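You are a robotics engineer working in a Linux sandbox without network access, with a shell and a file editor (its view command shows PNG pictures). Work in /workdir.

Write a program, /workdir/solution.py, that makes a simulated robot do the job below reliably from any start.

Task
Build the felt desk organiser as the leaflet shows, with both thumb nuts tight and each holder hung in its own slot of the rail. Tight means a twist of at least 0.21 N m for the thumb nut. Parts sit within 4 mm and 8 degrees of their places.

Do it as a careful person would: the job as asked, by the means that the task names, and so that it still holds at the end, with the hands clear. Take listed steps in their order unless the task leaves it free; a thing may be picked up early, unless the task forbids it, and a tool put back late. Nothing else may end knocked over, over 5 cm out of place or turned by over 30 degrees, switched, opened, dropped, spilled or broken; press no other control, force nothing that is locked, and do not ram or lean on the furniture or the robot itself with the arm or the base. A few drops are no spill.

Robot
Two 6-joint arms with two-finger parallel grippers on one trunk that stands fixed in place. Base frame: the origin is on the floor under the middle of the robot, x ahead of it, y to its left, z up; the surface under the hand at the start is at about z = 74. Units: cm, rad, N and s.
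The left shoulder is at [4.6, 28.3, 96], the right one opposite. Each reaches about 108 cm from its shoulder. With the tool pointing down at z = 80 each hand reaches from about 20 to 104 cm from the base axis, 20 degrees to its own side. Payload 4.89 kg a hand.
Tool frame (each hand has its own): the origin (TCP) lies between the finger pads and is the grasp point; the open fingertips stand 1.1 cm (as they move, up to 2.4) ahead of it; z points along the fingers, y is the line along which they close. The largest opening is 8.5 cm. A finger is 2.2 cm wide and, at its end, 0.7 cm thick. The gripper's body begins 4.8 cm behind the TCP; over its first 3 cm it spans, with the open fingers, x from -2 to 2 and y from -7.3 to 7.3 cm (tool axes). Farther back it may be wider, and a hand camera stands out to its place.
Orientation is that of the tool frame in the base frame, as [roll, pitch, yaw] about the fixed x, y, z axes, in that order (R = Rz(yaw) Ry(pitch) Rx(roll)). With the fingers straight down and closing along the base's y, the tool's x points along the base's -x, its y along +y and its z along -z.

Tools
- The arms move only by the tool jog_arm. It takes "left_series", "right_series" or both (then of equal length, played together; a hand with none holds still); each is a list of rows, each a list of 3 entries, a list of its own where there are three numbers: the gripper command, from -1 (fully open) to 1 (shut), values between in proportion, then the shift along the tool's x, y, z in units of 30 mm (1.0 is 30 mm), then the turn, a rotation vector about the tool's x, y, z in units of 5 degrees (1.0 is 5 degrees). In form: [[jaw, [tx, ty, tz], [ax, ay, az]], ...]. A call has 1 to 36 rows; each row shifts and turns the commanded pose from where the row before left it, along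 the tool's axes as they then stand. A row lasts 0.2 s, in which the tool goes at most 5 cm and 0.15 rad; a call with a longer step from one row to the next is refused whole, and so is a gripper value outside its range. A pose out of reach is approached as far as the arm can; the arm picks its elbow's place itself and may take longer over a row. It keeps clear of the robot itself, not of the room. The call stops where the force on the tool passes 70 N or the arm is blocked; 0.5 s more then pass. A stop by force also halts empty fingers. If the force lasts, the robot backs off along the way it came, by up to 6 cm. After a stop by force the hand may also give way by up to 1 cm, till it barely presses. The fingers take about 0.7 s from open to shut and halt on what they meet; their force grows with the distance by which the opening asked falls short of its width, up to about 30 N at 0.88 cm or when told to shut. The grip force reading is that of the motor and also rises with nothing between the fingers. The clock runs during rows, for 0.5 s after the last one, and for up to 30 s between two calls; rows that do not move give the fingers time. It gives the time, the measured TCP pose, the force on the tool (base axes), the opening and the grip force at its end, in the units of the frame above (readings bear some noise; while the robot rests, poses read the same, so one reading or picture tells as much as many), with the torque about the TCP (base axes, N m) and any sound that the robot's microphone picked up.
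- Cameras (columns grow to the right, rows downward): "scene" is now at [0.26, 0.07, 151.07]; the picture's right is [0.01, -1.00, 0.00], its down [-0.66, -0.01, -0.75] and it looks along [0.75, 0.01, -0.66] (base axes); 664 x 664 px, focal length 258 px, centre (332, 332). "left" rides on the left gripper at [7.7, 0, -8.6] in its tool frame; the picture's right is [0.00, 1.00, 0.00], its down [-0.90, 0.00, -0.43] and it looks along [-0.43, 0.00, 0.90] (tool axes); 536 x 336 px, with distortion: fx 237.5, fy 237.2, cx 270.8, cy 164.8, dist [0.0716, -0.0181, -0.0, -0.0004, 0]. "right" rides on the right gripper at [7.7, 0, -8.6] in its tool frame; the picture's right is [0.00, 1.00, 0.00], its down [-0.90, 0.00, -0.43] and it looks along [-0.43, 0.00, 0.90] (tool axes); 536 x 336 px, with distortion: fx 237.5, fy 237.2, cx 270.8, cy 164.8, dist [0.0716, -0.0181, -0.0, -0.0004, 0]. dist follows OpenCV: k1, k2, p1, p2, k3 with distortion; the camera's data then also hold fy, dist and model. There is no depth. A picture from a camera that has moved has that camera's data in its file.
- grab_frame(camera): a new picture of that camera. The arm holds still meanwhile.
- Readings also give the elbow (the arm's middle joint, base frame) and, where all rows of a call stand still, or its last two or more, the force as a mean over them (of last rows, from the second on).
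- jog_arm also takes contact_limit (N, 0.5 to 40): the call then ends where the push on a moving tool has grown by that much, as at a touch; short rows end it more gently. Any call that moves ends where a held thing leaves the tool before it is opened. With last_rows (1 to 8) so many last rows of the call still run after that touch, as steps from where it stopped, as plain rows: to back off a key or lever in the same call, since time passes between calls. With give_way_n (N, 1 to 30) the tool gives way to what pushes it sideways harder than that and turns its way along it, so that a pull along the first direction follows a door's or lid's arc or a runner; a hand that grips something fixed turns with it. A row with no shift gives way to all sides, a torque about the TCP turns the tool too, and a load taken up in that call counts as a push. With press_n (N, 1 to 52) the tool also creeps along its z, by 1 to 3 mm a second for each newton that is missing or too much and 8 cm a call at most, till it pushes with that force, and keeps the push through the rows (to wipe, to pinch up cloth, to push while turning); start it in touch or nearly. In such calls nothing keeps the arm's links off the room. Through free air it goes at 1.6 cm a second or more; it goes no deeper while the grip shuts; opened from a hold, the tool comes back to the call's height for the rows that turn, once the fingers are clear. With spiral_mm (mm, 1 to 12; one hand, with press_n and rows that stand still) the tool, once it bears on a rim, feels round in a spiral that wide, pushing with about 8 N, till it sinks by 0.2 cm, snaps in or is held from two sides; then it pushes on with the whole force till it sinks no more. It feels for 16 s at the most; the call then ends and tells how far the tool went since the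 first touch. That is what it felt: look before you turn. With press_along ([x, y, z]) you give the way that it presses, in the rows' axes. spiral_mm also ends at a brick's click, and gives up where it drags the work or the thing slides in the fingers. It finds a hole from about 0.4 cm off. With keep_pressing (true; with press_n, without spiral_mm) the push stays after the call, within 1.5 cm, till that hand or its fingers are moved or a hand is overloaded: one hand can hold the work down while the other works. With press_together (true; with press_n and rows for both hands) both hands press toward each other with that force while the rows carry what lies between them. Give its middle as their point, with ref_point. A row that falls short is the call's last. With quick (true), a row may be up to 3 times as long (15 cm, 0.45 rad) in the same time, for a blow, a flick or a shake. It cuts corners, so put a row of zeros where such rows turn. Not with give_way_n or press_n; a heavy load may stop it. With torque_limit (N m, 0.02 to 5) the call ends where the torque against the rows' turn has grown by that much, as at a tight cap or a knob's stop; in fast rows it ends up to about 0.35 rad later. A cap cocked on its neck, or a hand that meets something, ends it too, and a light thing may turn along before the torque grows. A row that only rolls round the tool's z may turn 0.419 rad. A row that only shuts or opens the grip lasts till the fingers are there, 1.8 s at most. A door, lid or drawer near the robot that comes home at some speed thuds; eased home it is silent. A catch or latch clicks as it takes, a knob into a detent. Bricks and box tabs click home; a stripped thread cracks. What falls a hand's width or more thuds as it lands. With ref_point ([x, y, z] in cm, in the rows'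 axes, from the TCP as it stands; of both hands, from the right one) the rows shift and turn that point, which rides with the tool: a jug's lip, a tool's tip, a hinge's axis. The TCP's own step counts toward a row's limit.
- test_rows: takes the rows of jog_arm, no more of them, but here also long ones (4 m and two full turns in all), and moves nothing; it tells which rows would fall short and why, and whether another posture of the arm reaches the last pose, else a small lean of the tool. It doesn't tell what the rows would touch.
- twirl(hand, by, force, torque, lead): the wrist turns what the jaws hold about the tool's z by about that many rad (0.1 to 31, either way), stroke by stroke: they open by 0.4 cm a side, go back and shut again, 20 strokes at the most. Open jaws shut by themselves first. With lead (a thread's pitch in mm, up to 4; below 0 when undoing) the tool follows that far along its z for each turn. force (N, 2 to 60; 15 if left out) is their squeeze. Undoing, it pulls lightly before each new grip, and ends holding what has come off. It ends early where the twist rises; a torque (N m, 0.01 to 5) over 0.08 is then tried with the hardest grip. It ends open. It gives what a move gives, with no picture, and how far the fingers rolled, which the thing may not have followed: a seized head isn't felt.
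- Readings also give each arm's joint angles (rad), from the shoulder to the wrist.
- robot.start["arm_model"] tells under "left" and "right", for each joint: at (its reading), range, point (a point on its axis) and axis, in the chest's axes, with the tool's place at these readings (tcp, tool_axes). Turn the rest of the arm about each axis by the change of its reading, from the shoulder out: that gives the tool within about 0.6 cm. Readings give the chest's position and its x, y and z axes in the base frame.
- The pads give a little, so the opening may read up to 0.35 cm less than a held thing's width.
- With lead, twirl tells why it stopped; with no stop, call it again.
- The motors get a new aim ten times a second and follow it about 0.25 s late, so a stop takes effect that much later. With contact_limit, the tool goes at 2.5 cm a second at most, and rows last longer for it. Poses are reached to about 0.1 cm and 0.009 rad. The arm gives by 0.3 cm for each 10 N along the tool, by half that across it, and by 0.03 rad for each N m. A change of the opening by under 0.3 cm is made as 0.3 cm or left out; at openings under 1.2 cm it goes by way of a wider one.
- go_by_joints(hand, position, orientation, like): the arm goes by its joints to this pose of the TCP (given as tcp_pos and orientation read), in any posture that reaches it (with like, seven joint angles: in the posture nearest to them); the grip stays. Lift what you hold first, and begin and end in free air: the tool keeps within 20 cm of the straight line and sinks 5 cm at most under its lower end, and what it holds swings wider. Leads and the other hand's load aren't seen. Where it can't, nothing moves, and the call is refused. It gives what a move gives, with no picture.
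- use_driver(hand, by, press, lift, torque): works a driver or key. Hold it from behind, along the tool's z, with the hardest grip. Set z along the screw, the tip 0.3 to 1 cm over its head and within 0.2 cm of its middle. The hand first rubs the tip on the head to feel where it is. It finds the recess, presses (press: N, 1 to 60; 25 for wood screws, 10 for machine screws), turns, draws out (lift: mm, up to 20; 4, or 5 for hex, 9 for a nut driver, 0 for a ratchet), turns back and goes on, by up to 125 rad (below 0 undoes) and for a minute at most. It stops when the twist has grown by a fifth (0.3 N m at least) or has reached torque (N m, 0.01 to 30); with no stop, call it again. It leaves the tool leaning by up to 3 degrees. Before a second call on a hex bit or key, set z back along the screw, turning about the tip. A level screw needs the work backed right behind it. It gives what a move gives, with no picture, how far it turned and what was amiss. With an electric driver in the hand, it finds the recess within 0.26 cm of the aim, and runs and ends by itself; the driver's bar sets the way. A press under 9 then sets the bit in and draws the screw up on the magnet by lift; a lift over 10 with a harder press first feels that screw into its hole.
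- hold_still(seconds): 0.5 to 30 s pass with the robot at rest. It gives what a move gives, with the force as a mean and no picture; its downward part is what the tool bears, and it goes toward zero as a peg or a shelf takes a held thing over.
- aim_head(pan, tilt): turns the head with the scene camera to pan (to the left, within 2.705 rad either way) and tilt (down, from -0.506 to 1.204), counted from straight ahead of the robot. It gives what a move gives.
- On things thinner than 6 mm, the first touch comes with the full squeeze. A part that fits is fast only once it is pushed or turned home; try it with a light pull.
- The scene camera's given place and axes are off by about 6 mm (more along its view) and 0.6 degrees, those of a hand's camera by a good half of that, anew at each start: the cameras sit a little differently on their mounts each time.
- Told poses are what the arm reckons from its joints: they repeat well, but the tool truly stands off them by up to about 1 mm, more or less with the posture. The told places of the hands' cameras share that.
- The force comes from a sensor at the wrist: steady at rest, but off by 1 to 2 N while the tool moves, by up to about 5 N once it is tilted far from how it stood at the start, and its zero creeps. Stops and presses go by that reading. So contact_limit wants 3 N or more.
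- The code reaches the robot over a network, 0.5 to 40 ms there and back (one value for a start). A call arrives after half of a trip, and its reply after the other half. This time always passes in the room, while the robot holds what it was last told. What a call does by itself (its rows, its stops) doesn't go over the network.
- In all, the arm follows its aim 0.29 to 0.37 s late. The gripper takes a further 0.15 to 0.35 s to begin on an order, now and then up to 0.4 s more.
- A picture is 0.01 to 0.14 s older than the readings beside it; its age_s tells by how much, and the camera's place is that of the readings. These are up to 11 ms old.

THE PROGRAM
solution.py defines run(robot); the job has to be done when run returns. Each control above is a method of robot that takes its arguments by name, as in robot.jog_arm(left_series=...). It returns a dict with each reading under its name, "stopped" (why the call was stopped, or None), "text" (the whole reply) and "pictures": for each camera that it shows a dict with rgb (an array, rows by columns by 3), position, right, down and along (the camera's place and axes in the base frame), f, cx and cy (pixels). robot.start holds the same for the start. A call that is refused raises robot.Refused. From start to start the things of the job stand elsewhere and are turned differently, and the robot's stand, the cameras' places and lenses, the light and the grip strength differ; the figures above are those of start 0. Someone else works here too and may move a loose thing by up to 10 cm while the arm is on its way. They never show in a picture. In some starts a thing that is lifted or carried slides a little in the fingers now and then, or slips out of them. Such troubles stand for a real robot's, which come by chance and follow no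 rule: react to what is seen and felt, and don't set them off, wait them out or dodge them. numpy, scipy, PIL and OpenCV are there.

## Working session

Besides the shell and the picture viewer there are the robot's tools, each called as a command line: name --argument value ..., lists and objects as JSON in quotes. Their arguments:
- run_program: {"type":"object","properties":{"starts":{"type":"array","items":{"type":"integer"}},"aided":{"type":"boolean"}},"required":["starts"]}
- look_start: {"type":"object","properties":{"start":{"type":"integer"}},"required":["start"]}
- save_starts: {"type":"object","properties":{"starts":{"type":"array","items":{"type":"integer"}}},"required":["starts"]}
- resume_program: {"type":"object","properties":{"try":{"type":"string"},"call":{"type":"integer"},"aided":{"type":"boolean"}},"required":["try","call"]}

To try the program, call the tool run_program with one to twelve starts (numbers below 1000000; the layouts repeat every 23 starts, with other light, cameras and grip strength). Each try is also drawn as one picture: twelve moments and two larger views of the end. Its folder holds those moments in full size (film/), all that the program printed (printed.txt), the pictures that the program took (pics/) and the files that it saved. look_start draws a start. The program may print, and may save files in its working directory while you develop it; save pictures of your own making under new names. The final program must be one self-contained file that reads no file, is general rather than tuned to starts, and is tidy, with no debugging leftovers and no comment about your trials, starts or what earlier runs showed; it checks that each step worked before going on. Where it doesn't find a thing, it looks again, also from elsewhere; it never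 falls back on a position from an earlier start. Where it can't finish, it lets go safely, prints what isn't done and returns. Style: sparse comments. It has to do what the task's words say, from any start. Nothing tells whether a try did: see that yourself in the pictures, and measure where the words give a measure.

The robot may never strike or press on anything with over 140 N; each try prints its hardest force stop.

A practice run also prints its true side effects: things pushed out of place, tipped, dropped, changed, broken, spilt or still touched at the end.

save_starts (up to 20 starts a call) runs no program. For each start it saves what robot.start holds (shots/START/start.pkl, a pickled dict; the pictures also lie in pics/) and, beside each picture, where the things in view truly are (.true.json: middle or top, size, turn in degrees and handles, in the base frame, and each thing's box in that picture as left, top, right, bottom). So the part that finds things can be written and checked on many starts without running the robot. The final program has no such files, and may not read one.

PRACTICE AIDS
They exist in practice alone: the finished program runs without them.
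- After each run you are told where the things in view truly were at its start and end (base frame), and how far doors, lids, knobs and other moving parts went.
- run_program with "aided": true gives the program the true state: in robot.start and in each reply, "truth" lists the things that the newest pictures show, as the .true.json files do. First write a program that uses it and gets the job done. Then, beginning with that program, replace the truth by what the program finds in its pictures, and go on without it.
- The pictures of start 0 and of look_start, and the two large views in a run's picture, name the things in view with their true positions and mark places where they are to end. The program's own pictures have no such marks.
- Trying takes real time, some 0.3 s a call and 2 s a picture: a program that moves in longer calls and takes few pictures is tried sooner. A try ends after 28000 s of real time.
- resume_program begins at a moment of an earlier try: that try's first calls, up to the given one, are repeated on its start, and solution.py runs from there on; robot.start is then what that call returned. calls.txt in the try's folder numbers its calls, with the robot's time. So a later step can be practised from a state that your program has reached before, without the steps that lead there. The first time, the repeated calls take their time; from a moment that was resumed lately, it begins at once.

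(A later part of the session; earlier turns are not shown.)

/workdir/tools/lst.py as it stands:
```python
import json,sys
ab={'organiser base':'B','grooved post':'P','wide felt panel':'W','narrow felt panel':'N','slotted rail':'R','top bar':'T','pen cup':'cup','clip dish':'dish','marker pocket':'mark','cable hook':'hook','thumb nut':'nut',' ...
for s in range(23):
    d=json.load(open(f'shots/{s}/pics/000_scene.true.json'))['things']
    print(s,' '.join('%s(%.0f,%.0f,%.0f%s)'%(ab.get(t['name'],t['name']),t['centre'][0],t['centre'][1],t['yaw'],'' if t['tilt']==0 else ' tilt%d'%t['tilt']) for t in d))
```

```bash
cd /workdir && cat dev/meas.py && cat dev/m1.py && cat dev/dv.py && cat solution.py && python tools/lst.py
```

```text
import sys; sys.path.insert(0,'/workdir/dev')
from dv import *
from scipy.optimize import least_squares
def pose(x,y,z,yaw):
    T=np.eye(4);T[:3,:3]=Rot.from_rotvec([0,0,yaw]).as_matrix();T[:3,3]=x,y,z;return T
class Shot:
    def __init__(s,pic,name):
        s.name=name; s.rgb=pic['rgb']; s.img=pic['rgb'].astype(np.float32); s.file=pic.get('file')
        u,_,vt=np.linalg.svd(np.array([pic['right'],pic['down'],pic['along']]).T); s.R0=u@vt; s.p0=np.array(pic['position'])
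        s.f=np.array([pic['f'],pic.get('fy',pic['f'])]); s.c=np.array([pic['cx'],pic['cy']]); s.k=pic.get('dist',np.zeros(5))
    def place(s,m): return s.R0@Rot.from_rotvec(m[3:]).as_matrix(), s.p0+s.R0@m[:3]
    def project(s,X,m):
        R,p=s.place(m); c=(X-p)@R; z=np.maximum(c[:,2],0.5); x=c[:,0]/z;y=c[:,1]/z; r=np.minimum(x*x+y*y,2.5); k=s.k
        g=1+r*(k[0]+r*(k[1]+r*k[4]))
        return np.c_[x*g+2*k[2]*x*y+k[3]*(r+2*x*x),y*g+k[2]*(r+2*y*y)+2*k[3]*x*y]*s.f+s.c, c[:,2]
def seg(a,b,n):
    a=np.array(a,float);b=np.array(b,float);t=(np.arange(n)+1)/(n+1); d=b-a
    return np.c_[a+t[:,None]*d,np.tile(d/np.linalg.norm(d),(n,1))]
def ring(c,r,n):
    t=np.arange(n)*2*np.pi/n
    return np.c_[c[0]+r*np.cos(t),c[1]+r*np.sin(t),np.full(n,c[2]),-np.sin(t),np.cos(t),0*t]
def rect(x0,x1,y0,y1,z,nx,ny,r=0):
    return np.r_[seg([x0+r,y0,z],[x1-r,y0,z],nx),seg([x0+r,y1,z],[x1-r,y1,z],nx),seg([x0,y0+r,z],[x0,y1-r,z],ny),seg([x1,y0+r,z],[x1,y1-r,z],ny)]
def hidden(P,eye,boxes,eps=0.04):
    d=eye-P; d=np.where(abs(d)<1e-9,1e-9,d); out=np.zeros(len(P),bool)
    for b in boxes:
        b=np.array(b,float).reshape(3,2); t0=(b[:,0]+eps-P)/d;t1=(b[:,1]-eps-P)/d
        lo=np.minimum(t0,t1).max(1);hi=np.maximum(t0,t1).min(1)
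        out|=(hi>np.maximum(lo,0))&(lo<1)
    return out
def fingers(uv):
    u=abs(uv[:,0]-271);v=uv[:,1]
    return ((v>192)&(u>72+np.maximum(0,v-235)*0.3)&(u<120+(v-192)*1.2))|(v>315)|((v>262)&(u>100))
def measure(sh,uv,n,L):
    o=np.arange(-L-1,L+1.01,0.5); t=np.c_[-n[:,1],n[:,0]]
    prof=0
    for k in (-1.5,0,1.5):
        q=(uv+k*t)[:,None]+o[None,:,None]*n[:,None]
        prof=prof+cv2.remap(sh.img,q[...,0].astype('f4'),q[...,1].astype('f4'),cv2.INTER_CUBIC)/3
    g=np.linalg.norm(prof[:,2:]-prof[:,:-2],axis=2); o=o[1:-1]
    a,b,c=g[:,:-2],g[:,1:-1],g[:,2:]; pk=(b>=a)&(b>c)&(b>5)
    off=o[1:-1]+0.25*(a-c)/np.minimum(a-2*b+c,-1e-6)
    sc=np.where(pk,np.sqrt(b)*np.exp(-0.5*(o[1:-1]/(0.6*L))**2),0); i=sc.argmax(1); r=np.arange(len(i))
    return off[r,i],np.where(pk[r,i],b[r,i],0)
def edges(model,P,T,sh,m):
    M=model(P); E=M['E']; eye=T[:3,:3].T@(sh.place(m)[1]-T[:3,3])
    for (cx,cy,r,z0,z1,n) in M.get('cyl',[]):
        d=eye[:2]-[cx,cy]; D=np.linalg.norm(d); a=np.arctan2(d[1],d[0]); b=np.arccos(min(1,r/D))
        for sg in (1,-1):
            q=[cx+r*np.cos(a+sg*b),cy+r*np.sin(a+sg*b)]; E=np.r_[E,seg(q+[z0],q+[z1],n)]
    return E,eye,M['B']
def solve(objs,shots,P,free,Ls=(5,4,3,2,2,1.5),pri={}):
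    """objs: list of (model,posefn,files or None)"""
    def mount(P,sh): return np.array([P[sh.name+str(i)] for i in range(6)])
    for L in Ls:
        C=[]
        for oi,(model,pf) in enumerate(objs):
            for sh in shots:
                m=mount(P,sh);T=pf(P)
                E,eye,B=edges(model,P,T,sh,m); X=E[:,:3]@T[:3,:3].T+T[:3,3]
                uv,z=sh.project(X,m); u2,_=sh.project(X+0.05*E[:,3:]@T[:3,:3].T,m)
                t=u2-uv; tl=np.linalg.norm(t,axis=1)+1e-9; n=np.c_[-t[:,1],t[:,0]]/tl[:,None]
                ok=(z>3)&(z<ZMAX)&(uv[:,0]>8)&(uv[:,0]<528)&(uv[:,1]>8)&(uv[:,1]<328)&~fingers(uv)&~hidden(E[:,:3],eye,B)&(tl*z/237/0.05>0.3)
                for oj,(m2,pf2) in enumerate(objs):
                    if oj!=oi and ok.any():
                        T2=pf2(P); ok&=~hidden((X-T2[:3,3])@T2[:3,:3],T2[:3,:3].T@(sh.place(m)[1]-T2[:3,3]),m2(P)['B'],-0.05)
                if ok.sum()<6: continue
                idx=np.nonzero(ok)[0]; off,g=measure(sh,uv[idx],n[idx],L); k=g>0; idx=idx[k]
                C.append((oi,sh,idx,uv[idx]+off[k,None]*n[idx],n[idx],np.sqrt(np.minimum(g[k],40)/40)))
        def res(x):
            Q=dict(P);Q.update(zip(free,x)); out=[]; cache={}
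            for oi,sh,idx,q,n,w in C:
                model,pf=objs[oi];T=pf(Q);m=mount(Q,sh)
                if oi not in cache: cache[oi]=model(Q)
                E,_,_=edges(lambda _:cache[oi],Q,T,sh,m); uv,_=sh.project(E[idx,:3]@T[:3,:3].T+T[:3,3],m)
                out.append(((uv-q)*n).sum(1)*w)
            return np.concatenate(out)
        x=np.array([P[k] for k in free],float); r=res(x)
        J=np.array([(res(x+1e-4*e)-r)/1e-4 for e in np.eye(len(x))]).T; dx=np.zeros(len(x))
        for it in range(8):
            e=r+J@dx; w=1/(1+(e/(0.25*L))**2); H=J.T@(J*w[:,None])+np.eye(len(x))*3; dx=-np.linalg.solve(H,J.T@(w*r))
        P.update(zip(free,x+dx))
    e=r+J@dx
    print('n',len(e),'med',np.median(abs(e)).round(3))
    return dict(zip(free,np.sqrt(np.diag(np.linalg.inv(H)))*0.5))
ZMAX=32
def overlay(objs,sh,P,cen,half,sc):
    m=np.array([P[sh.name+str(i)] for i in range(6)])
    c=sh.project(np.array([cen],float),m)[0][0].round().astype(int)
    im=cv2.warpAffine(sh.rgb,np.array([[sc,0,-(c[0]-half)*sc],[0,sc,-(c[1]-half)*sc]],float),(2*half*sc,2*half*sc),flags=cv2.INTER_CUBIC)
    im=(255*(im/255.)**0.7).astype('uint8')
    for model,pf in objs:
        T=pf(P);E,eye,B=edges(model,P,T,sh,m); ok=~hidden(E[:,:3],eye,B); uv,z=sh.project(E[ok,:3]@T[:3,:3].T+T[:3,3],m)
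        for q in (uv[z>2]-(c-half))*sc:
            if abs(q).max()<3000: cv2.circle(im,(int(q[0]*16),int(q[1]*16)),20,(255,0,255),-1,cv2.LINE_AA,4)
    return im[::-1,::-1]
def grid(ims,cols,out):
    while len(ims)%cols: ims.append(ims[0]*0)
    cv2.imwrite(out,np.vstack([np.hstack(ims[i:i+cols]) for i in range(0,len(ims),cols)])[:,:,::-1])
from meas import *
import pickle
shots=[Shot(load(f),f[:-4].split('_')[-1]) for f in sorted(glob.glob('/workdir/runs/004_start0/pics/*.png')) if 'scene' not in f and '000' not in f]
S={int(s.file.split('/')[-1][:3]):s for s in shots}
P={}
for n,v in (('left',[.111,.21,-.158,.003,-.0015,-.0057]),('right',[.13,.111,-.32,.0012,-.0042,.0005])):
    for i in range(6): P[n+str(i)]=v[i]
def obj(n,x,y,z,yaw,off=(0,0)):
    T=pose(x,y,z,np.radians(yaw)); p=T@[off[0],off[1],0,1]
    P.update({n+'x':p[0],n+'y':p[1],n+'z':z,n+'a':np.radians(yaw)})
    return lambda P:pose(P[n+'x'],P[n+'y'],P[n+'z'],P[n+'a'])
def hookE(P,h):
    w,d,z,zt,t=P['hw'],P['hd'],h-P['hz'],h-P['hl'],P['ht']
    E=[seg([-w,d,z],[w,d,z],8),seg([-w,d,zt],[w,d,zt],8)]
    for x in (-w,w): E+=[seg([x,0,z],[x,d,z],3),seg([x,d,z],[x,d,zt],4),seg([x,d-t,z-P['hb']],[x,d-t,zt],3),seg([x,0,z-P['hb']],[x,d-t,z-P['hb']],2),seg([x,d,zt],[x,d-t,zt],1)]
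    return E,[(-w,w,0,d,z-P['hb'],z),(-w,w,d-t,d,zt,z)]
def holder(n):
    def m(P):
        w,d,h,t=P[n+'w'],P[n+'d'],P[n+'h'],P['wall']
        E,B=hookE(P,h)
        E+=[rect(-w,w,-d,0,h-0.05,12,10,.4),rect(-w+t,w-t,-d+t,-t,h-0.05,12,10,.3),rect(-w,w,-d,0,0.05,12,10,.4)]
        B+=[(-w,-w+t,-d,0,0,h-.05),(w-t,w,-d,0,0,h-.05),(-w,w,-d,-d+t,0,h-.05),(-w,w,-t,0,0,h-.05),(-w,w,-d,0,0,.2)]
        return dict(E=np.vstack(E),B=B)
    return m
def hook(P):
    w,d,h,t,h2,t0=P['kw'],P['kd'],P['kh'],P['kt'],P['kh2'],P['kt0']
    E,B=hookE(P,h+P['kdz'])
    E+=[rect(-w,w,-t,0,h,8,1),rect(-w,w,-d,-d+t,h2,8,1),rect(-w,w,-d,0,0,8,8)]
    for x in (-w,w): E+=[seg([x,0,0],[x,0,h],10),seg([x,-t,t0],[x,-t,h],10),seg([x,-d,0],[x,-d,h2],5),seg([x,-d+t,t0],[x,-d+t,h2],4),seg([x,-t,t0],[x,-d+t,t0],6)]
    B+=[(-w,w,-t,0,0,h),(-w,w,-d,0,0,t0),(-w,w,-d,-d+t,0,h2)]
    return dict(E=np.vstack(E),B=B)
P.update(hw=1.2,hd=.75,hz=.1,hl=1.3,ht=.3,hb=.3,wall=.22,cupw=2.3,cupd=4.15,cuph=7.5,dishw=2.3,dishd=3.95,dishh=3.2,markw=2.3,markd=2.75,markh=5.5,kw=1.4,kd=3.35,kh=5,kt=.4,kh2=2,kt0=.4,kdz=0)
def bar(P):
    l,w,h=P['bl'],P['bw'],P['bh']
    return dict(E=np.vstack([rect(-l,l,-w,w,h,50,6),rect(-l,l,-w,w,0,50,6),ring([P['bx'],0,h],P['br'],12),ring([-P['bx'],0,h],P['br'],12)]),B=[(-l,l,-w,w,0,h)])
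P.update(bl=16.7,bw=1.1,bh=1,bx=15.5,br=.37)
def rail(P):
    l,w,h,l2,f,s0,s1,sl=P['rl'],P['rw'],P['rh'],P['rl2'],P['rf'],P['rs0'],P['rs1'],P['rsl']
    E=[seg([-l,w,h],[l,w,h],50),seg([-l2,-f,h],[l2,-f,h],50),seg([-l,w,0],[l,w,0],30),seg([-l2,-f,P['rz']],[l2,-f,P['rz']],30)]
    for s in (-1,1): E+=[seg([s*l,w,h],[s*l,-w,h],4),seg([s*l,-w,h],[s*l2,-w,h],3),seg([s*l2,-w,h],[s*l2,-f,h],3),seg([s*l,w,0],[s*l,w,h],5),seg([s*l,-w,0],[s*l,-w,h],5),seg([s*l2,-f,P['rz']],[s*l2,-f,h],4)]
    for k in (-1.5,-.5,.5,1.5): E+=[rect(k*P['rp']-sl,k*P['rp']+sl,-s1,-s0,h,8,2)]
    return dict(E=np.vstack(E),B=[(-l,l,-w,w,0,h),(-l2,l2,-f,-w,P['rz'],h)])
P.update(rl=14.4,rw=.45,rh=2.4,rl2=13.45,rf=1.2,rs0=.45,rs1=.95,rsl=1.4,rp=6.4,rz=0.6)
def panel(n):
    def m(P):
        l,w,h=P['pl'],P['pw'],P[n+'h']
        E=[rect(-l,l,-w,w,h,40,3),rect(-l,l,-w,w,0,30,3)]+[seg([x,y,0],[x,y,h],8) for x in (-l,l) for y in (-w,w)]
        return dict(E=np.vstack(E),B=[(-l,l,-w,w,0,h)])
    return m
P.update(pl=14.4,pw=.45,wideh=7.2,narrowh=5)
def post(P):
    b,f,g,w,gw,h=P['ob'],P['of'],P['og'],P['ow'],P['ogw'],P['oh']
    E=[ring([0,0,h],P['or'],12),seg([-b,-w,h],[-b,w,h],6),seg([g,-gw,h],[g,gw,h],4),seg([-b,-w,0],[-b,w,0],5)]
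    for s in (-1,1): E+=[seg([-b,s*w,h],[f,s*w,h],7),seg([f,s*w,h],[f,s*gw,h],2),seg([g,s*gw,h],[f,s*gw,h],3),seg([-b,s*w,0],[-b,s*w,h],20),seg([f,s*w,0],[f,s*w,h],20),seg([-b,s*w,0],[f,s*w,0],5),seg([f,s*P['ogw2'],0],[f,s*P['ogw2'],h-1],15)]
    return dict(E=np.vstack(E),B=[(-b,g,-w,w,0,h),(g,f,gw,w,0,h),(g,f,-w,-gw,0,h)])
P.update(ob=1.0,of=1.8,og=1.0,ow=1.1,ogw=.7,ogw2=.52,oh=15.3); P['or']=.36
def base(P):
    l,b,f,h,rl,rw,rh=P['al'],P['ab'],P['af'],P['ah'],P['arl'],P['arw'],P['arh']
    E=[rect(-l,l,-f,b,h,40,14,1),rect(-l,l,-f,b,0,40,14,1),rect(-rl,rl,-rw,rw,rh,40,3),rect(-rl,rl,-rw,rw,h,40,3)]
    for s in (-1,1): E+=[ring([s*P['arx'],0,P['aro']],P['arr'],8)]
    return dict(E=np.vstack(E),B=[(-l,l,-f,b,0,h),(-rl,rl,-rw,rw,0,rh)]+[(s*P['arx']-.25,s*P['arx']+.25,-.25,.25,0,P['aro']) for s in (-1,1)],cyl=[(s*P['arx'],0,P['arr'],1,17,25) for s in (-1,1)])
P.update(al=17.25,ab=3,af=7,ah=.8,arl=14.4,arw=.45,arh=1.3,arx=15.5,arr=.3,aro=18)
def nut(P): return dict(E=np.vstack([ring([0,0,1.6],P['nr'],24)]),B=[])
P.update(nr=1.37)
O=dict(cup=(holder('cup'),obj('cup',77.5,-34.7,74,-103,(0,1.7))),dish=(holder('dish'),obj('dish',70,12.1,74,168,(0,1.6))),mark=(holder('mark'),obj('mark',67.9,-16.9,74,174,(0,1.0))),
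 hook=(hook,obj('hook',69.3,3.2,74,-14,(0,1.3))),bar=(bar,obj('bar',78.8,20.4,74,0)),rail=(rail,obj('rail',88.2,27.7,74.8,3,(0,.38))),wide=(panel('wide'),obj('wide',87.8,37,74.8,3)),narrow=(panel('narrow'),obj('narrow',88,32.6,74.8,3)),
 p1=(post,obj('p1',94.9,-28.8,75.8,-97,(-.4,0))),p2=(post,obj('p2',94.1,-35.3,75.8,-97,(-.4,0))),base=(base,obj('base',88.2,-3.3,74,-99,(0,2))),nut=(nut,obj('nut',73.2,-5.2,74,0)))
if __name__=='__main__':
    objs=list(O.values())
    cal=[n+str(i) for n in ('left','right') for i in range(6)]
    poses=[n+c for n in O for c in 'xya' if n+c!='nuta']
    dims=[k for k in P if k not in cal and k[:-1] not in O or k[:-1] in O and k[-1] in 'wdh']
    solve(objs,shots,P,poses,(4,3))
    solve(objs,shots,P,poses+cal,(3,2))
    sd=solve(objs,shots,P,poses+cal+dims,(3,2,1.5))
    print({k:round(float(P[k]),3) for k in dims}); print({k:round(float(P[k]),4) for k in cal})
    print({k:round(float(P[k] if k[-1]!='a' else np.degrees(P[k])),2) for k in poses})
    pickle.dump(P,open('/tmp/P.pkl','wb'))
import numpy as np, cv2, json, glob, os
from scipy.spatial.transform import Rotation as Rot
def load(f):
    d=json.load(open(f.replace('.png','.json')))
    d={k:(np.array(v,float) if isinstance(v,list) else v) for k,v in d.items()}
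    d['rgb']=cv2.imread(f)[:,:,::-1].copy(); d['file']=f
    return d
import numpy as np, cv2, time, pickle
from scipy.spatial.transform import Rotation as Rot

def Rz(a): return Rot.from_rotvec([0,0,a]).as_matrix()
def Ry(a): return Rot.from_rotvec([0,a,0]).as_matrix()
def Rx(a): return Rot.from_rotvec([a,0,0]).as_matrix()
DOWN=np.diag([-1.,1.,-1.])
CAM=np.array([7.7,0,-8.6])
D=np.radians
class Arm:
    def __init__(s,robot,name):
        s.r=robot; s.n=name; s.jaw=-1; s.upd(robot.start)
    def upd(s,o):
        s.o=o
        s.p=np.array(o[s.n+'_tcp_pos'],float); s.R=Rot.from_euler('xyz',o[s.n+'_orientation']).as_matrix()
    def rows(s,p,R,step=4.0,ang=0.13):
        w=Rot.from_matrix(s.R.T@R).as_rotvec(); d=np.array(p)-s.p
        n=int(max(1,np.ceil(np.linalg.norm(d)/step),np.ceil(np.linalg.norm(w)/ang)))
        out=[];Rc=s.R.copy()
        for i in range(n):
            out.append([s.jaw,list(map(float,Rc.T@d/n/3)),list(map(float,w/n/D(5)))])
            Rc=Rc@Rot.from_rotvec(w/n).as_matrix()
        return out
    def go(s,p,R=None,step=4.0,**k):
        R=s.R if R is None else R
        rows=s.rows(p,R,step)
        for i in range(0,len(rows),36):
            o=s.r.jog_arm(**{s.n+'_series':rows[i:i+36]},**k); s.upd(o)
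            if o['stopped']: print('STOP',o['stopped']); break
        print(s.n,'go',np.round(p,2),'err',np.round(s.p-p,2),np.round(Rot.from_matrix(s.R@R.T).as_rotvec(),3),'F',o[s.n+'_ft_force'],'t',o['clock'])
        return o
    def grip(s,j):
        s.jaw=j
        o=s.r.jog_arm(**{s.n+'_series':[[j,[0,0,0],[0,0,0]]]}); s.upd(o); print('grip',j,o[s.n+'_opening'],o[s.n+'_grip_force']); return o
    def look(s):
        return s.r.grab_frame(camera=s.n)
    def camgo(s,c,R):
        return s.go(np.array(c)-R@CAM,R)
def both(L,Rr,pl,Rl,pr,Rr_,n,**k):
    ser={}
    for A,p,R in ((L,pl,Rl),(Rr,pr,Rr_)):
        w=Rot.from_matrix(A.R.T@R).as_rotvec(); d=np.array(p)-A.p; out=[];Rc=A.R.copy()
        for i in range(n):
            out.append([A.jaw,list(map(float,Rc.T@d/n/3)),list(map(float,w/n/D(5)))]); Rc=Rc@Rot.from_rotvec(w/n).as_matrix()
        ser[A.n+'_series']=out
    o=L.r.jog_arm(**ser,**k); L.upd(o); Rr.upd(o)
    print('both',o['stopped'],np.round(L.p-pl,2),np.round(Rr.p-pr,2),o['left_ft_force'],o['right_ft_force'],o['left_opening'],o['right_opening'],o['clock'])
    return o
def tr(o,name):
    for t in o['truth']:
        if t['name']==name: print('   truth',name,t['centre'],t['yaw'],t['tilt'],t['foot_top_z'])
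def jaw(w): return 1-2*w/8.5
def ik(side,p,R):
    sg=1.0 if side=='left' else -1.0
    W=np.asarray(p)-24.22*R[:,2]-np.array([6,42*sg,96.0])
    r=np.hypot(W[0],W[1])
    az=np.arctan2(W[1],W[0])+sg*np.arcsin(min(1,13.36/r))
    u=np.array([np.cos(az),np.sin(az),0]); n=np.array([-u[1],u[0],0])
    a=np.cross(R[:,2],n); s=np.linalg.norm(a); a/=s
    V=W-9.98*a
    d=np.hypot(V@u,V[2])
    y0=np.cross(a,R[:,2])
    roll=np.arctan2(R[:,1]@np.cross(R[:,2],y0),R[:,1]@y0)
    return d,s,roll,az
def view(A,T,az,dep,dist,safe=None):
    """camera looks at T heading az, depression dep"""
    R=Rz(D(az))@Ry(D(-(90-dep-25.5)))@DOWN
    al=R@np.array([-0.43,0,0.903])
    c=np.array(T)-dist*al
    p=c-R@CAM
    print('view',T,az,dep,dist,'ik',np.round(ik(A.n,p,R),2),'tcp',np.round(p,1))
    if safe is not None:
        A.go([A.p[0],A.p[1],max(safe,A.p[2])]); A.go([p[0],p[1],max(safe,p[2])],R)
    A.go(p,R)
    o=A.look()
    return o
import builtins,json
def run(robot):
    global print
    print=lambda *a,**k:None
    L=Arm(robot,'left'); R=Arm(robot,'right')
    rec=[]
    def shot(A):
        P=A.look()['pictures'][A.n]; rec.append((A.n,A.p,A.R,{k:v for k,v in P.items() if k!='rgb'}))
    def P(x,y,z,h,t):
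        Rm=Rz(D(h))@Ry(D(-t))@DOWN; return np.array([x,y,z])-Rm@CAM,Rm
    for l,r in (((55,38,116,-10,12),(58,-14,114,-20,10)),((58,8,114,20,10),(55,-46,116,10,12)),((78,30,114,-20,5),(78,-38,114,20,5)),((80,36,112,-85,5),(78,-48,112,85,5))):
        both(L,R,*P(*l),*P(*r),14); shot(L); shot(R)
    both(L,R,*P(55,40,114,0,0),*P(55,-45,114,0,0),14)
    T=[t for t in robot.start['truth'] if t['name'] in('pen cup','clip dish','marker pocket','cable hook')]
    for A,y in ((L,30),(R,-35)):
        t=min(T,key=lambda t:np.hypot(t['centre'][0]-60,t['centre'][1]-y))
        for az,dep in ((0,85),(-100,65),(100,65)):
            Rm=Rz(D(az))@Ry(D(-(90-dep-25.5)))@DOWN
            c=np.array(t['centre'])-30*(Rm@np.array([-0.43,0,0.903])); p=c-Rm@CAM; p[2]=max(p[2],96)
            if az==100: A.go([A.p[0],A.p[1],98],DOWN)
            A.go(p,Rm); shot(A)
        A.go([A.p[0],A.p[1],100],DOWN); A.go(*P(55,y*1.3,114,0,0))
    pickle.dump(rec,open('rec.pkl','wb'))
0 B(88,-3,-99) P(95,-29,-97) P(94,-35,-97) W(88,37,3) N(88,33,3) R(88,28,3) T(79,20,0) cup(78,-35,-103) dish(70,12,168) mark(68,-17,174) hook(69,3,-14) nut(64,-31,176) nut(73,-5,82) PH(94,-32,-97) SH(88,33,-87)
1 B(92,-6,106) P(92,-34,-99) P(90,-40,-99) W(85,30,3) N(86,25,3) R(86,20,3) T(87,15,0) cup(79,-35,104) dish(71,-3,-39) mark(78,-6,-162) hook(77,-19,72) nut(73,-41,-24) nut(77,-27,-47) PH(91,-37,-99)
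2 B(93,-14,84) P(98,-39,-84) P(99,-45,-84) W(82,24,0) N(82,19,0) R(82,14,0) T(81,9,-2) cup(78,-28,100) dish(69,-34,-41) mark(76,-14,-173) hook(78,-36,-4) nut(69,-45,-7) nut(77,-45,33) SH(82,19,-90)
3 B(88,-2,-89) P(95,-28,-89) P(95,-35,-89) W(90,36,0) N(90,31,0) R(102,26,0 tilt2) T(85,21,0) cup(77,6,-9) dish(66,6,-74) mark(75,-15,52) hook(75,-8,-88) nut(69,-24,-177) nut(92,-43,-5) SH(90,31,-90) PH(95,-31,-89) spear finial(70,-64,180)
4 B(96,-6,-78) P(91,-31,-78) P(93,-37,-78) W(88,31,-1) N(88,27,-1) R(88,22,-1) T(88,16,-1) cup(75,-5,-114) dish(80,9,-45) mark(73,9,-91) hook(83,-9,-167) nut(81,-40,-32) nut(76,-25,4) SH(88,27,-91)
5 B(81,-13,-78) P(88,-35,-90) P(88,-42,-90) W(84,26,8) N(85,22,8) R(86,17,8) T(83,9,-3) cup(99,-25,-174) dish(66,-21,35) mark(96,-15,-127) hook(73,-37,146) nut(78,-39,10) nut(83,-51,171) SH(85,22,-82) PH(88,-38,-90)
6 B(89,-1,-86) P(91,-28,-85) P(92,-34,-85) W(85,36,8) N(86,31,8) R(86,26,8) T(82,20,0) cup(70,-5,143) dish(70,14,127) mark(77,-25,91) hook(75,3,28) nut(68,-17,-8) nut(78,-34,-171) SH(86,31,-82) PH(91,-31,-85)
7 B(89,-1,-87) P(83,-30,-89) P(83,-36,-89) W(88,35,9) N(89,31,9) R(91,26,9) T(79,20,-1) cup(88,-47,-90) dish(65,13,-23) mark(74,-1,-138) hook(98,-29,-167) nut(77,-37,-88) nut(70,-16,164) PH(83,-33,-89) spear finial(70,-64,180) welcome sign(79,-66,-90)
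8 B(95,-0,-91) P(88,-23,-89) P(88,-29,-89) W(79,36,-4) N(79,32,-4) R(79,27,-4) T(81,22,-1) cup(76,-3,63) dish(69,-18,-89) mark(78,-11,11) hook(82,5,57) nut(80,-24,94) nut(76,-36,-14) SH(79,32,-94) PH(88,-26,-89)
9 B(87,-6,76) P(96,-34,-69) P(98,-40,-69) W(83,30,4) N(83,26,4) R(84,21,4) T(87,15,0) cup(101,-22,-5) dish(70,-10,81) mark(71,4,3) hook(71,-29,71) nut(76,-43,-51) nut(81,-33,-144) SH(83,26,-86)
10 B(94,-8,65) P(90,-31,-88) P(90,-38,-88) W(86,31,-9) N(85,27,-9) R(83,17,-176) T(89,15,-175) cup(75,-31,131) dish(74,8,-91) mark(70,1,-174) hook(76,-11,37) nut(73,-21,-84) nut(88,-47,-143) PH(90,-34,-88) spear finial(76,-70,180) SH(85,27,-99)
11 B(101,-3,98) P(83,-28,-107) P(81,-35,-107) W(90,37,2) N(90,33,2) R(91,28,2) T(88,23,0) cup(82,6,-23) dish(73,9,-23) mark(82,-4,130) hook(76,-13,93) nut(90,-8,-85) nut(84,-11,-112) PH(82,-31,-107) SH(90,33,-88)
12 B(89,8,-88) P(75,-4,-95) P(74,-11,-95) W(83,47,4) N(83,42,4) R(83,37,4) T(66,13,90) cup(74,5,-19) dish(78,23,12) mark(74,13,93) hook(69,-18,6) nut(102,-13,62) nut(93,-20,-124) PH(75,-7,-95) SH(83,42,-86)
13 B(92,-6,-88) P(94,-33,-93) P(93,-39,-93) W(85,31,2) N(85,27,2) R(85,22,2) T(80,16,-1) cup(82,-42,-19) dish(68,-1,-20) mark(79,-5,152) hook(78,-22,100) nut(65,-41,-101) nut(73,-28,37) SH(85,27,-88) PH(93,-36,-93)
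14 B(91,-2,-93) P(86,-27,-104) P(85,-34,-104) W(81,35,1) N(81,30,1) R(81,26,1) T(80,21,1) cup(73,13,140) dish(80,2,90) mark(72,-25,6) hook(72,-6,-108) nut(96,-27,-81) nut(77,-34,-87) SH(81,30,-89)
15 B(88,-6,-86) P(94,-28,-92) P(94,-34,-92) W(89,32,0) N(89,27,0) R(89,22,0) T(90,15,1) cup(73,-40,90) dish(72,-2,-161) mark(74,-27,76) hook(101,-17,-52) nut(82,-35,-13) nut(74,-19,118) PH(94,-31,-92) SH(89,27,-90)
16 B(86,-10,92) P(86,-35,-57) P(90,-41,-57) W(86,25,3) N(86,21,3) R(86,16,3) T(82,10,0) cup(74,-42,61) dish(73,-12,91) mark(70,-2,19) hook(72,-22,-49) nut(82,-54,150) nut(66,-24,180) SH(86,21,-87) PH(88,-38,-57)
17 B(88,-11,-90) P(86,-39,-77) P(87,-45,-77) W(85,26,-4) N(84,22,-4) R(84,17,-4) T(85,11,3) cup(71,-20,52) dish(68,-5,106) mark(98,-4,-25) hook(79,-0,-102) nut(103,-48,-42) nut(70,-29,-17) SH(84,22,-94)
18 B(87,-10,-94) P(97,-37,-54) P(101,-42,-54) W(88,24,-3) N(88,20,-3) R(87,15,-3) T(82,10,0) cup(65,-14,-179) dish(69,-3,-81) mark(73,-15,-10) hook(66,-38,-104) nut(74,-22,90) nut(69,-21,134) SH(88,20,-93)
19 B(94,-11,-90) P(94,-36,-66) P(97,-42,-66) W(77,26,9) N(78,22,9) R(79,17,9) T(83,10,1) cup(84,-55,-34) dish(68,-25,75) mark(70,-5,122) hook(72,-14,-126) nut(68,-36,-58) nut(66,-12,109) SH(78,22,-81)
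20 B(91,-7,-96) P(85,-33,-51) P(89,-38,-51) W(87,30,-1) N(87,26,-1) R(87,21,-1) T(84,14,0) cup(71,-40,74) dish(78,2,-60) mark(66,-3,86) hook(74,-20,-179) nut(66,-20,-140) nut(79,-14,37) SH(87,26,-91)
21 B(94,-7,-73) P(76,-31,-82) P(76,-37,-82) W(86,29,-2) N(86,25,-2) R(77,32,2) T(82,15,0) cup(76,-21,116) dish(68,5,26) mark(77,-2,135) hook(93,-41,-82) nut(69,-22,-42) nut(79,-11,-171) SH(86,25,-92) PH(76,-34,-82)
22 B(94,-5,-90) P(86,-34,-97) P(85,-41,-97) W(90,31,-8) N(90,27,-8) R(89,22,-8) T(87,16,1) cup(81,-17,-31) dish(81,-6,159) mark(78,10,82) hook(72,-39,75) nut(75,-10,113) nut(76,-25,83) SH(90,27,-98)
```

View /workdir/start0/pics/000_scene.png

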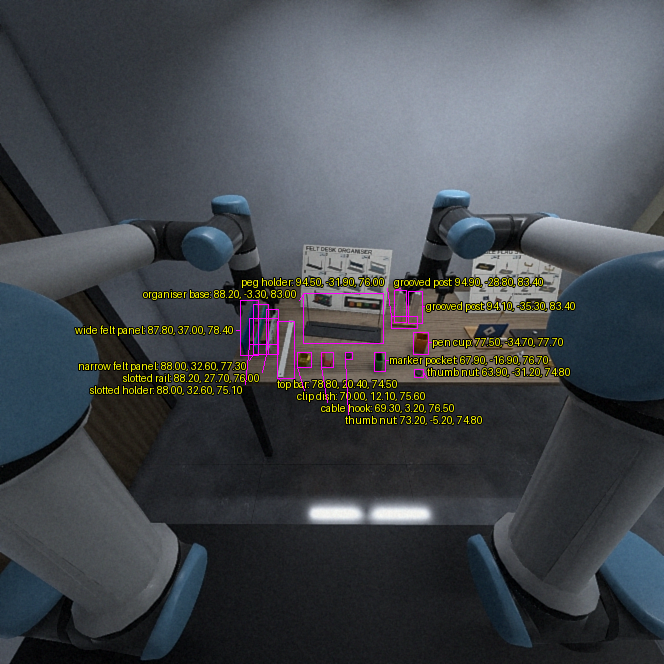

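```bash
cd /workdir && ls runs/007_start1 runs/007_start1/pics && cat tools/mont.py && cat shots/0/pics/000_scene.true.json | head -c 3500; python tools/mont.py view/a.png 3 1 1 $(ls runs/007_start1/pics/*.png | grep -v 000 | head -9)
```

```text
runs/007_start1:
calls.txt
film
film.png
pics
printed.txt
rec.pkl
solution.py

runs/007_start1/pics:
000_left.json
000_left.png
000_right.json
000_right.png
000_scene.json
000_scene.png
002_left.json
002_left.png
003_right.json
003_right.png
006_left.json
006_left.png
007_right.json
007_right.png
009_left.json
009_left.png
010_right.json
010_right.png
013_left.json
013_left.png
014_right.json
014_right.png
018_left.json
018_left.png
020_left.json
020_left.png
024_left.json
024_left.png
030_right.json
030_right.png
032_right.json
032_right.png
036_right.json
036_right.png
import sys
from PIL import Image, ImageDraw
# mont.py out cols scale rot files...
out,cols,sc,rot=sys.argv[1],int(sys.argv[2]),float(sys.argv[3]),int(sys.argv[4]); fs=sys.argv[5:]
ims=[Image.open(f).convert('RGB').rotate(rot) for f in fs]
w=int(max(i.width for i in ims)*sc);h=int(max(i.height for i in ims)*sc)
M=Image.new('RGB',(w*cols,h*((len(ims)+cols-1)//cols)))
for k,(i,f) in enumerate(zip(ims,fs)):
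    i=i.resize((int(i.width*sc),int(i.height*sc)),Image.LANCZOS); ImageDraw.Draw(i).text((4,4),f.split('/')[-1],fill=(255,255,0))
    M.paste(i,((k%cols)*w,(k//cols)*h))
M.save(out)
{"time_s": 0.0, "things": [{"name": "organiser base", "centre": [88.2, -3.3, 83.0], "size": [34.5, 10.0, 18.1], "yaw": -99.0, "tilt": 0, "foot_top_z": [74.0, 92.1], "box": [303, 293, 383, 343]}, {"name": "grooved post", "centre": [94.9, -28.8, 83.4], "size": [2.8, 2.2, 15.3], "yaw": -97.0, "tilt": 0, "foot_top_z": [75.8, 91.1], "box": [394, 290, 406, 322]}, {"name": "grooved post", "centre": [94.1, -35.3, 83.4], "size": [2.8, 2.2, 15.3], "yaw": -97.0, "tilt": 0, "foot_top_z": [75.8, 91.1], "box": [408, 291, 422, 323]}, {"name": "wide felt panel", "centre": [87.8, 37.0, 78.4], "size": [28.8, 0.9, 7.2], "yaw": 3.0, "tilt": 0, "foot_top_z": [74.8, 82.0], "box": [240, 300, 258, 355]}, {"name": "narrow felt panel", "centre": [88.0, 32.6, 77.3], "size": [28.8, 0.9, 5.0], "yaw": 3.0, "tilt": 0, "foot_top_z": [74.8, 79.8], "box": [253, 304, 268, 354]}, {"name": "slotted rail", "centre": [88.2, 27.7, 76.0], "size": [28.8, 1.7, 2.4], "yaw": 3.0, "tilt": 0, "foot_top_z": [74.8, 77.2], "box": [266, 309, 278, 354]}, {"name": "top bar", "centre": [78.8, 20.4, 74.5], "size": [33.4, 2.2, 1.0], "yaw": 0.0, "tilt": 0, "foot_top_z": [74.0, 75.0], "box": [277, 321, 294, 378]}, {"name": "pen cup", "centre": [77.5, -34.7, 77.7], "size": [4.6, 4.9, 7.5], "yaw": -103.0, "tilt": 0, "foot_top_z": [74.0, 81.5], "box": [413, 332, 428, 354]}, {"name": "clip dish", "centre": [70.0, 12.1, 75.6], "size": [4.6, 4.7, 3.2], "yaw": 168.0, "tilt": 0, "foot_top_z": [74.0, 77.2], "box": [297, 352, 311, 367]}, {"name": "marker pocket", "centre": [67.9, -16.9, 76.7], "size": [4.6, 3.5, 5.5], "yaw": 174.0, "tilt": 0, "foot_top_z": [74.0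, 79.5], "box": [374, 352, 385, 371]}, {"name": "cable hook", "centre": [69.3, 3.2, 76.5], "size": [2.8, 4.1, 5.0], "yaw": -14.0, "tilt": 0, "foot_top_z": [74.0, 79.0], "box": [321, 352, 333, 367]}, {"name": "thumb nut", "centre": [63.9, -31.2, 74.8], "size": [2.8, 2.8, 1.6], "yaw": 176.0, "tilt": 0, "foot_top_z": [74.0, 75.6], "box": [414, 369, 423, 377]}, {"name": "thumb nut", "centre": [73.2, -5.2, 74.8], "size": [2.8, 2.8, 1.6], "yaw": 82.0, "tilt": 0, "foot_top_z": [74.0, 75.6], "box": [345, 352, 352, 359]}, {"name": "peg holder", "centre": [94.5, -31.9, 76.0], "size": [11.0, 6.0, 4.1], "yaw": -97.0, "tilt": 0, "foot_top_z": [74.0, 78.1], "box": [391, 316, 417, 328]}, {"name": "slotted holder", "centre": [88.0, 32.6, 75.1], "size": [12.4, 15.0, 2.2], "yaw": -87.0, "tilt": 0, "foot_top_z": [74.0, 76.2], "box": [249, 318, 278, 344]}]}
```

View /workdir/view/a.png

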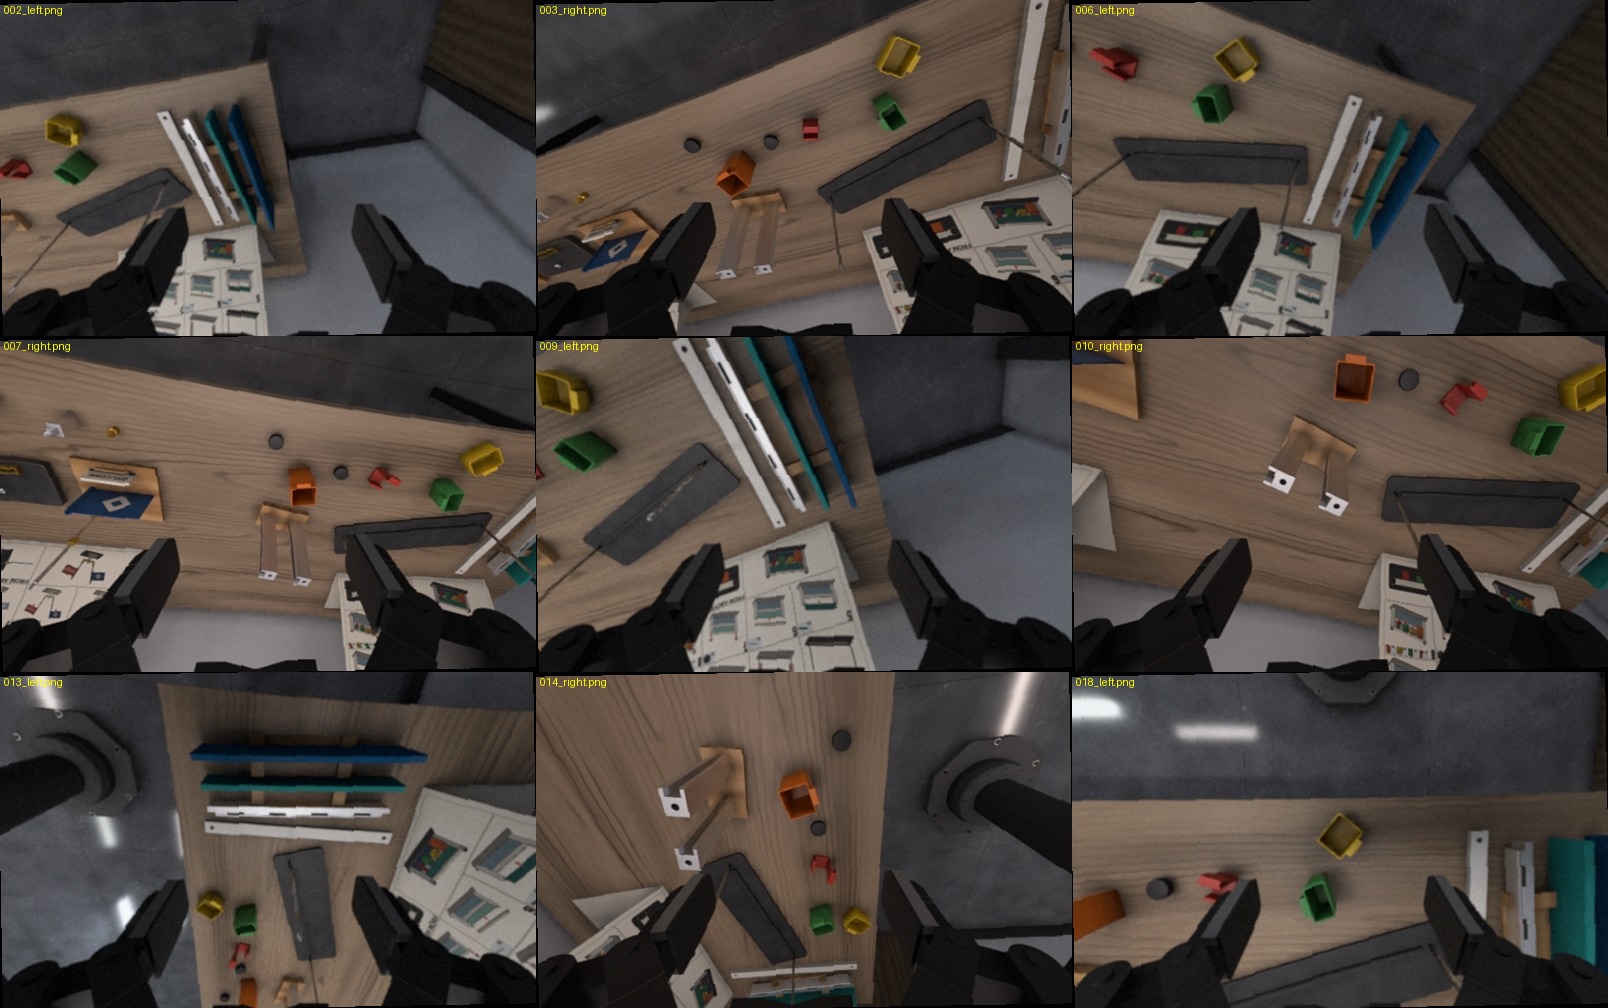

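```bash
cd /workdir && python tools/mont.py view/b.png 3 1 180 $(ls runs/007_start1/pics/*.png | grep -v 000 | head -9); python tools/mont.py view/c.png 3 1 180 $(for s in 3 5 7 10 11 12 17 18 21; do ls runs/007_start$s/pics/*.png | grep -v 000 | sed -n 2p; done)
```

```text
(no output)
```

View /workdir/view/c.png

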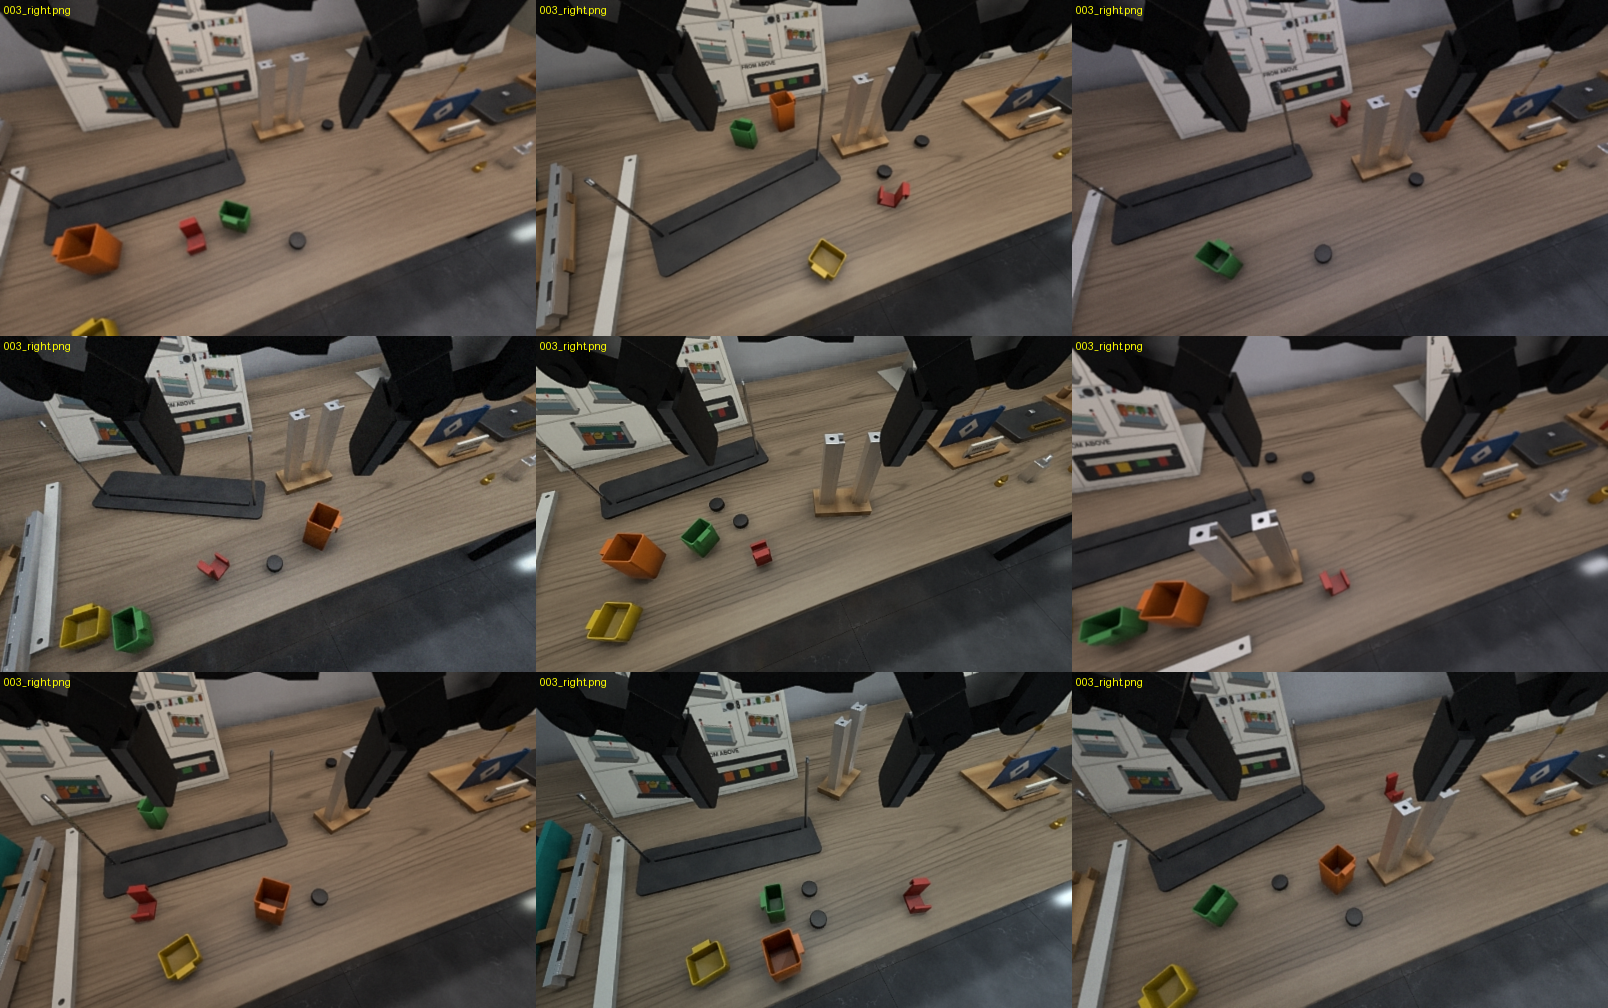

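```bash
cd /workdir && sed -n '/^def run/,$p' runs/005_start0/solution.py | head -60; cat runs/005_start0/printed.txt | tail -25 | cut -c1-220
```

```text
def run(robot):
    L=Arm(robot,'left'); R=Arm(robot,'right')
    L.go([62,8,100],DOWN)
    R.go([62,-22,112],Rz(D(90))@Ry(D(-55))@DOWN); R.look()
    L.go([62,8,100],Rz(D(90))@DOWN); R.look()
    L.grip(jaw(2.2)); R.look()
    L.go([62,8,100],DOWN); R.look(); L.look()
    L.grip(-1)
    R.go([62,-25,105],DOWN)
    L.go([72,14,100],DOWN)
    def cam():
        P=L.look()['pictures']['left']; return np.array(P['position']),np.array(P['along']),np.array(P['right'])
    c0=cam()
    for d in ([0,0,0],[0,0,0],[.01,0,0],[.01,0,0],[.02,0,0],[-.02,0,0],[0,.02,0],[0,-.02,0],[0,0,.02],[0,0,0]):
        o=robot.jog_arm(left_series=[[-1,d,[0,0,0]]]); c=cam()
        print(d,np.round(c[0]-c0[0],2),np.round(c[1]-c0[1],4),np.round(c[2]-c0[2],4),o['left_tcp_pos'],o['left_orientation'],o['clock'])
    L.upd(o)
    a=D(-98.6); ex=np.array([np.cos(a),np.sin(a),0]); c=np.array([90.0,-3.5,0])
    Rt=Rz(a+np.pi/2)@Ry(D(-50))@DOWN
    pl=c-15.55*ex+[0,0,82]; pr=c+15.55*ex+[0,0,82]
    back=-Rt[:,2]*10
    L.jaw=R.jaw=jaw(4)
    both(L,R,pl+back,Rt,pr+back,Rt,12); L.look(); R.look()
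    both(L,R,pl,Rt,pr,Rt,6)
    L.jaw=R.jaw=1
    both(L,R,L.p,L.R,R.p,R.R,5); tr(L.look(),'organiser base'); R.look()
    for i in range(2):
        both(L,R,L.p+[-1.5,0,0],L.R,R.p+[-.5,0,0],R.R,6); 
    tr(L.look(),'organiser base')
    both(L,R,L.p+[0,0,1.5],L.R,R.p+[0,0,1.5],R.R,6); print(robot.hold_still(seconds=1)['text']);  tr(L.look(),'organiser base')
    both(L,R,L.p+[0,0,-1.5],L.R,R.p+[0,0,-1.5],R.R,6)
    L.jaw=R.jaw=jaw(4)
    both(L,R,L.p,L.R,R.p,R.R,5)
    both(L,R,L.p+back*1.5,L.R,R.p+back*1.5,R.R,6); tr(L.look(),'organiser base')
left_orientation: [3.135, 0.871, 2.988]
left_ft_force: [-1.1, 1.6, -9.6]
left_mean force: [-1.59, 2.76, -9.86]
left_moment: [-0.1, -0.19, 0.11]
left_opening: 0.56
left_grip_force: 28.3
left_joint angles: [0.208, 0.99, 0.0, 1.382, 3.243, 1.62, 0.035]
left_elbow: [40.61, 34.0, 119.29]
right_tcp_pos: [86.77, -18.94, 83.21]
right_orientation: [3.138, 0.871, 2.988]
right_ft_force: [-1.0, -2.5, -8.0]
right_mean force: [-1.05, -1.95, -10.0]
right_moment: [0.44, -0.06, 0.04]
right_opening: 0.56
right_grip_force: 28.6
right_joint angles: [0.192, 0.935, 0.0, 1.503, 3.281, 1.831, 0.227]
right_elbow: [39.38, -34.8, 121.2]
chest position: [0.05, 0.0, 96.01]
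chest axes: [[1.0, 0.0, -0.0005], [0.0, 1.0, 0.0], [0.0005, 0.0, 1.0]]
head pan, tilt: [0.009, 0.719]
   truth organiser base [85.9, -3.3, 83.8] -95.0 12 [73.9, 93.8]
both None [ 0.45 -0.01  1.25] [ 0.39 -0.03  1.15] [10.7, 1.3, 9.9] [8.8, -2.0, 9.5] 0.56 0.56 44.5
both None [-0.52 -0.09 -0.89] [-0.49  0.12 -0.87] [-1.4, -0.5, 0.0] [-1.0, 1.6, 0.0] 4.0 4.0 46.8
both None [-0.01  0.    0.03] [-0.02  0.04 -0.03] [-1.5, -0.8, -0.8] [-0.4, 1.9, -1.1] 4.0 4.0 48.7
   truth organiser base [87.2, -3.4, 83.0] -97.0 0 [74.0, 92.1]
```

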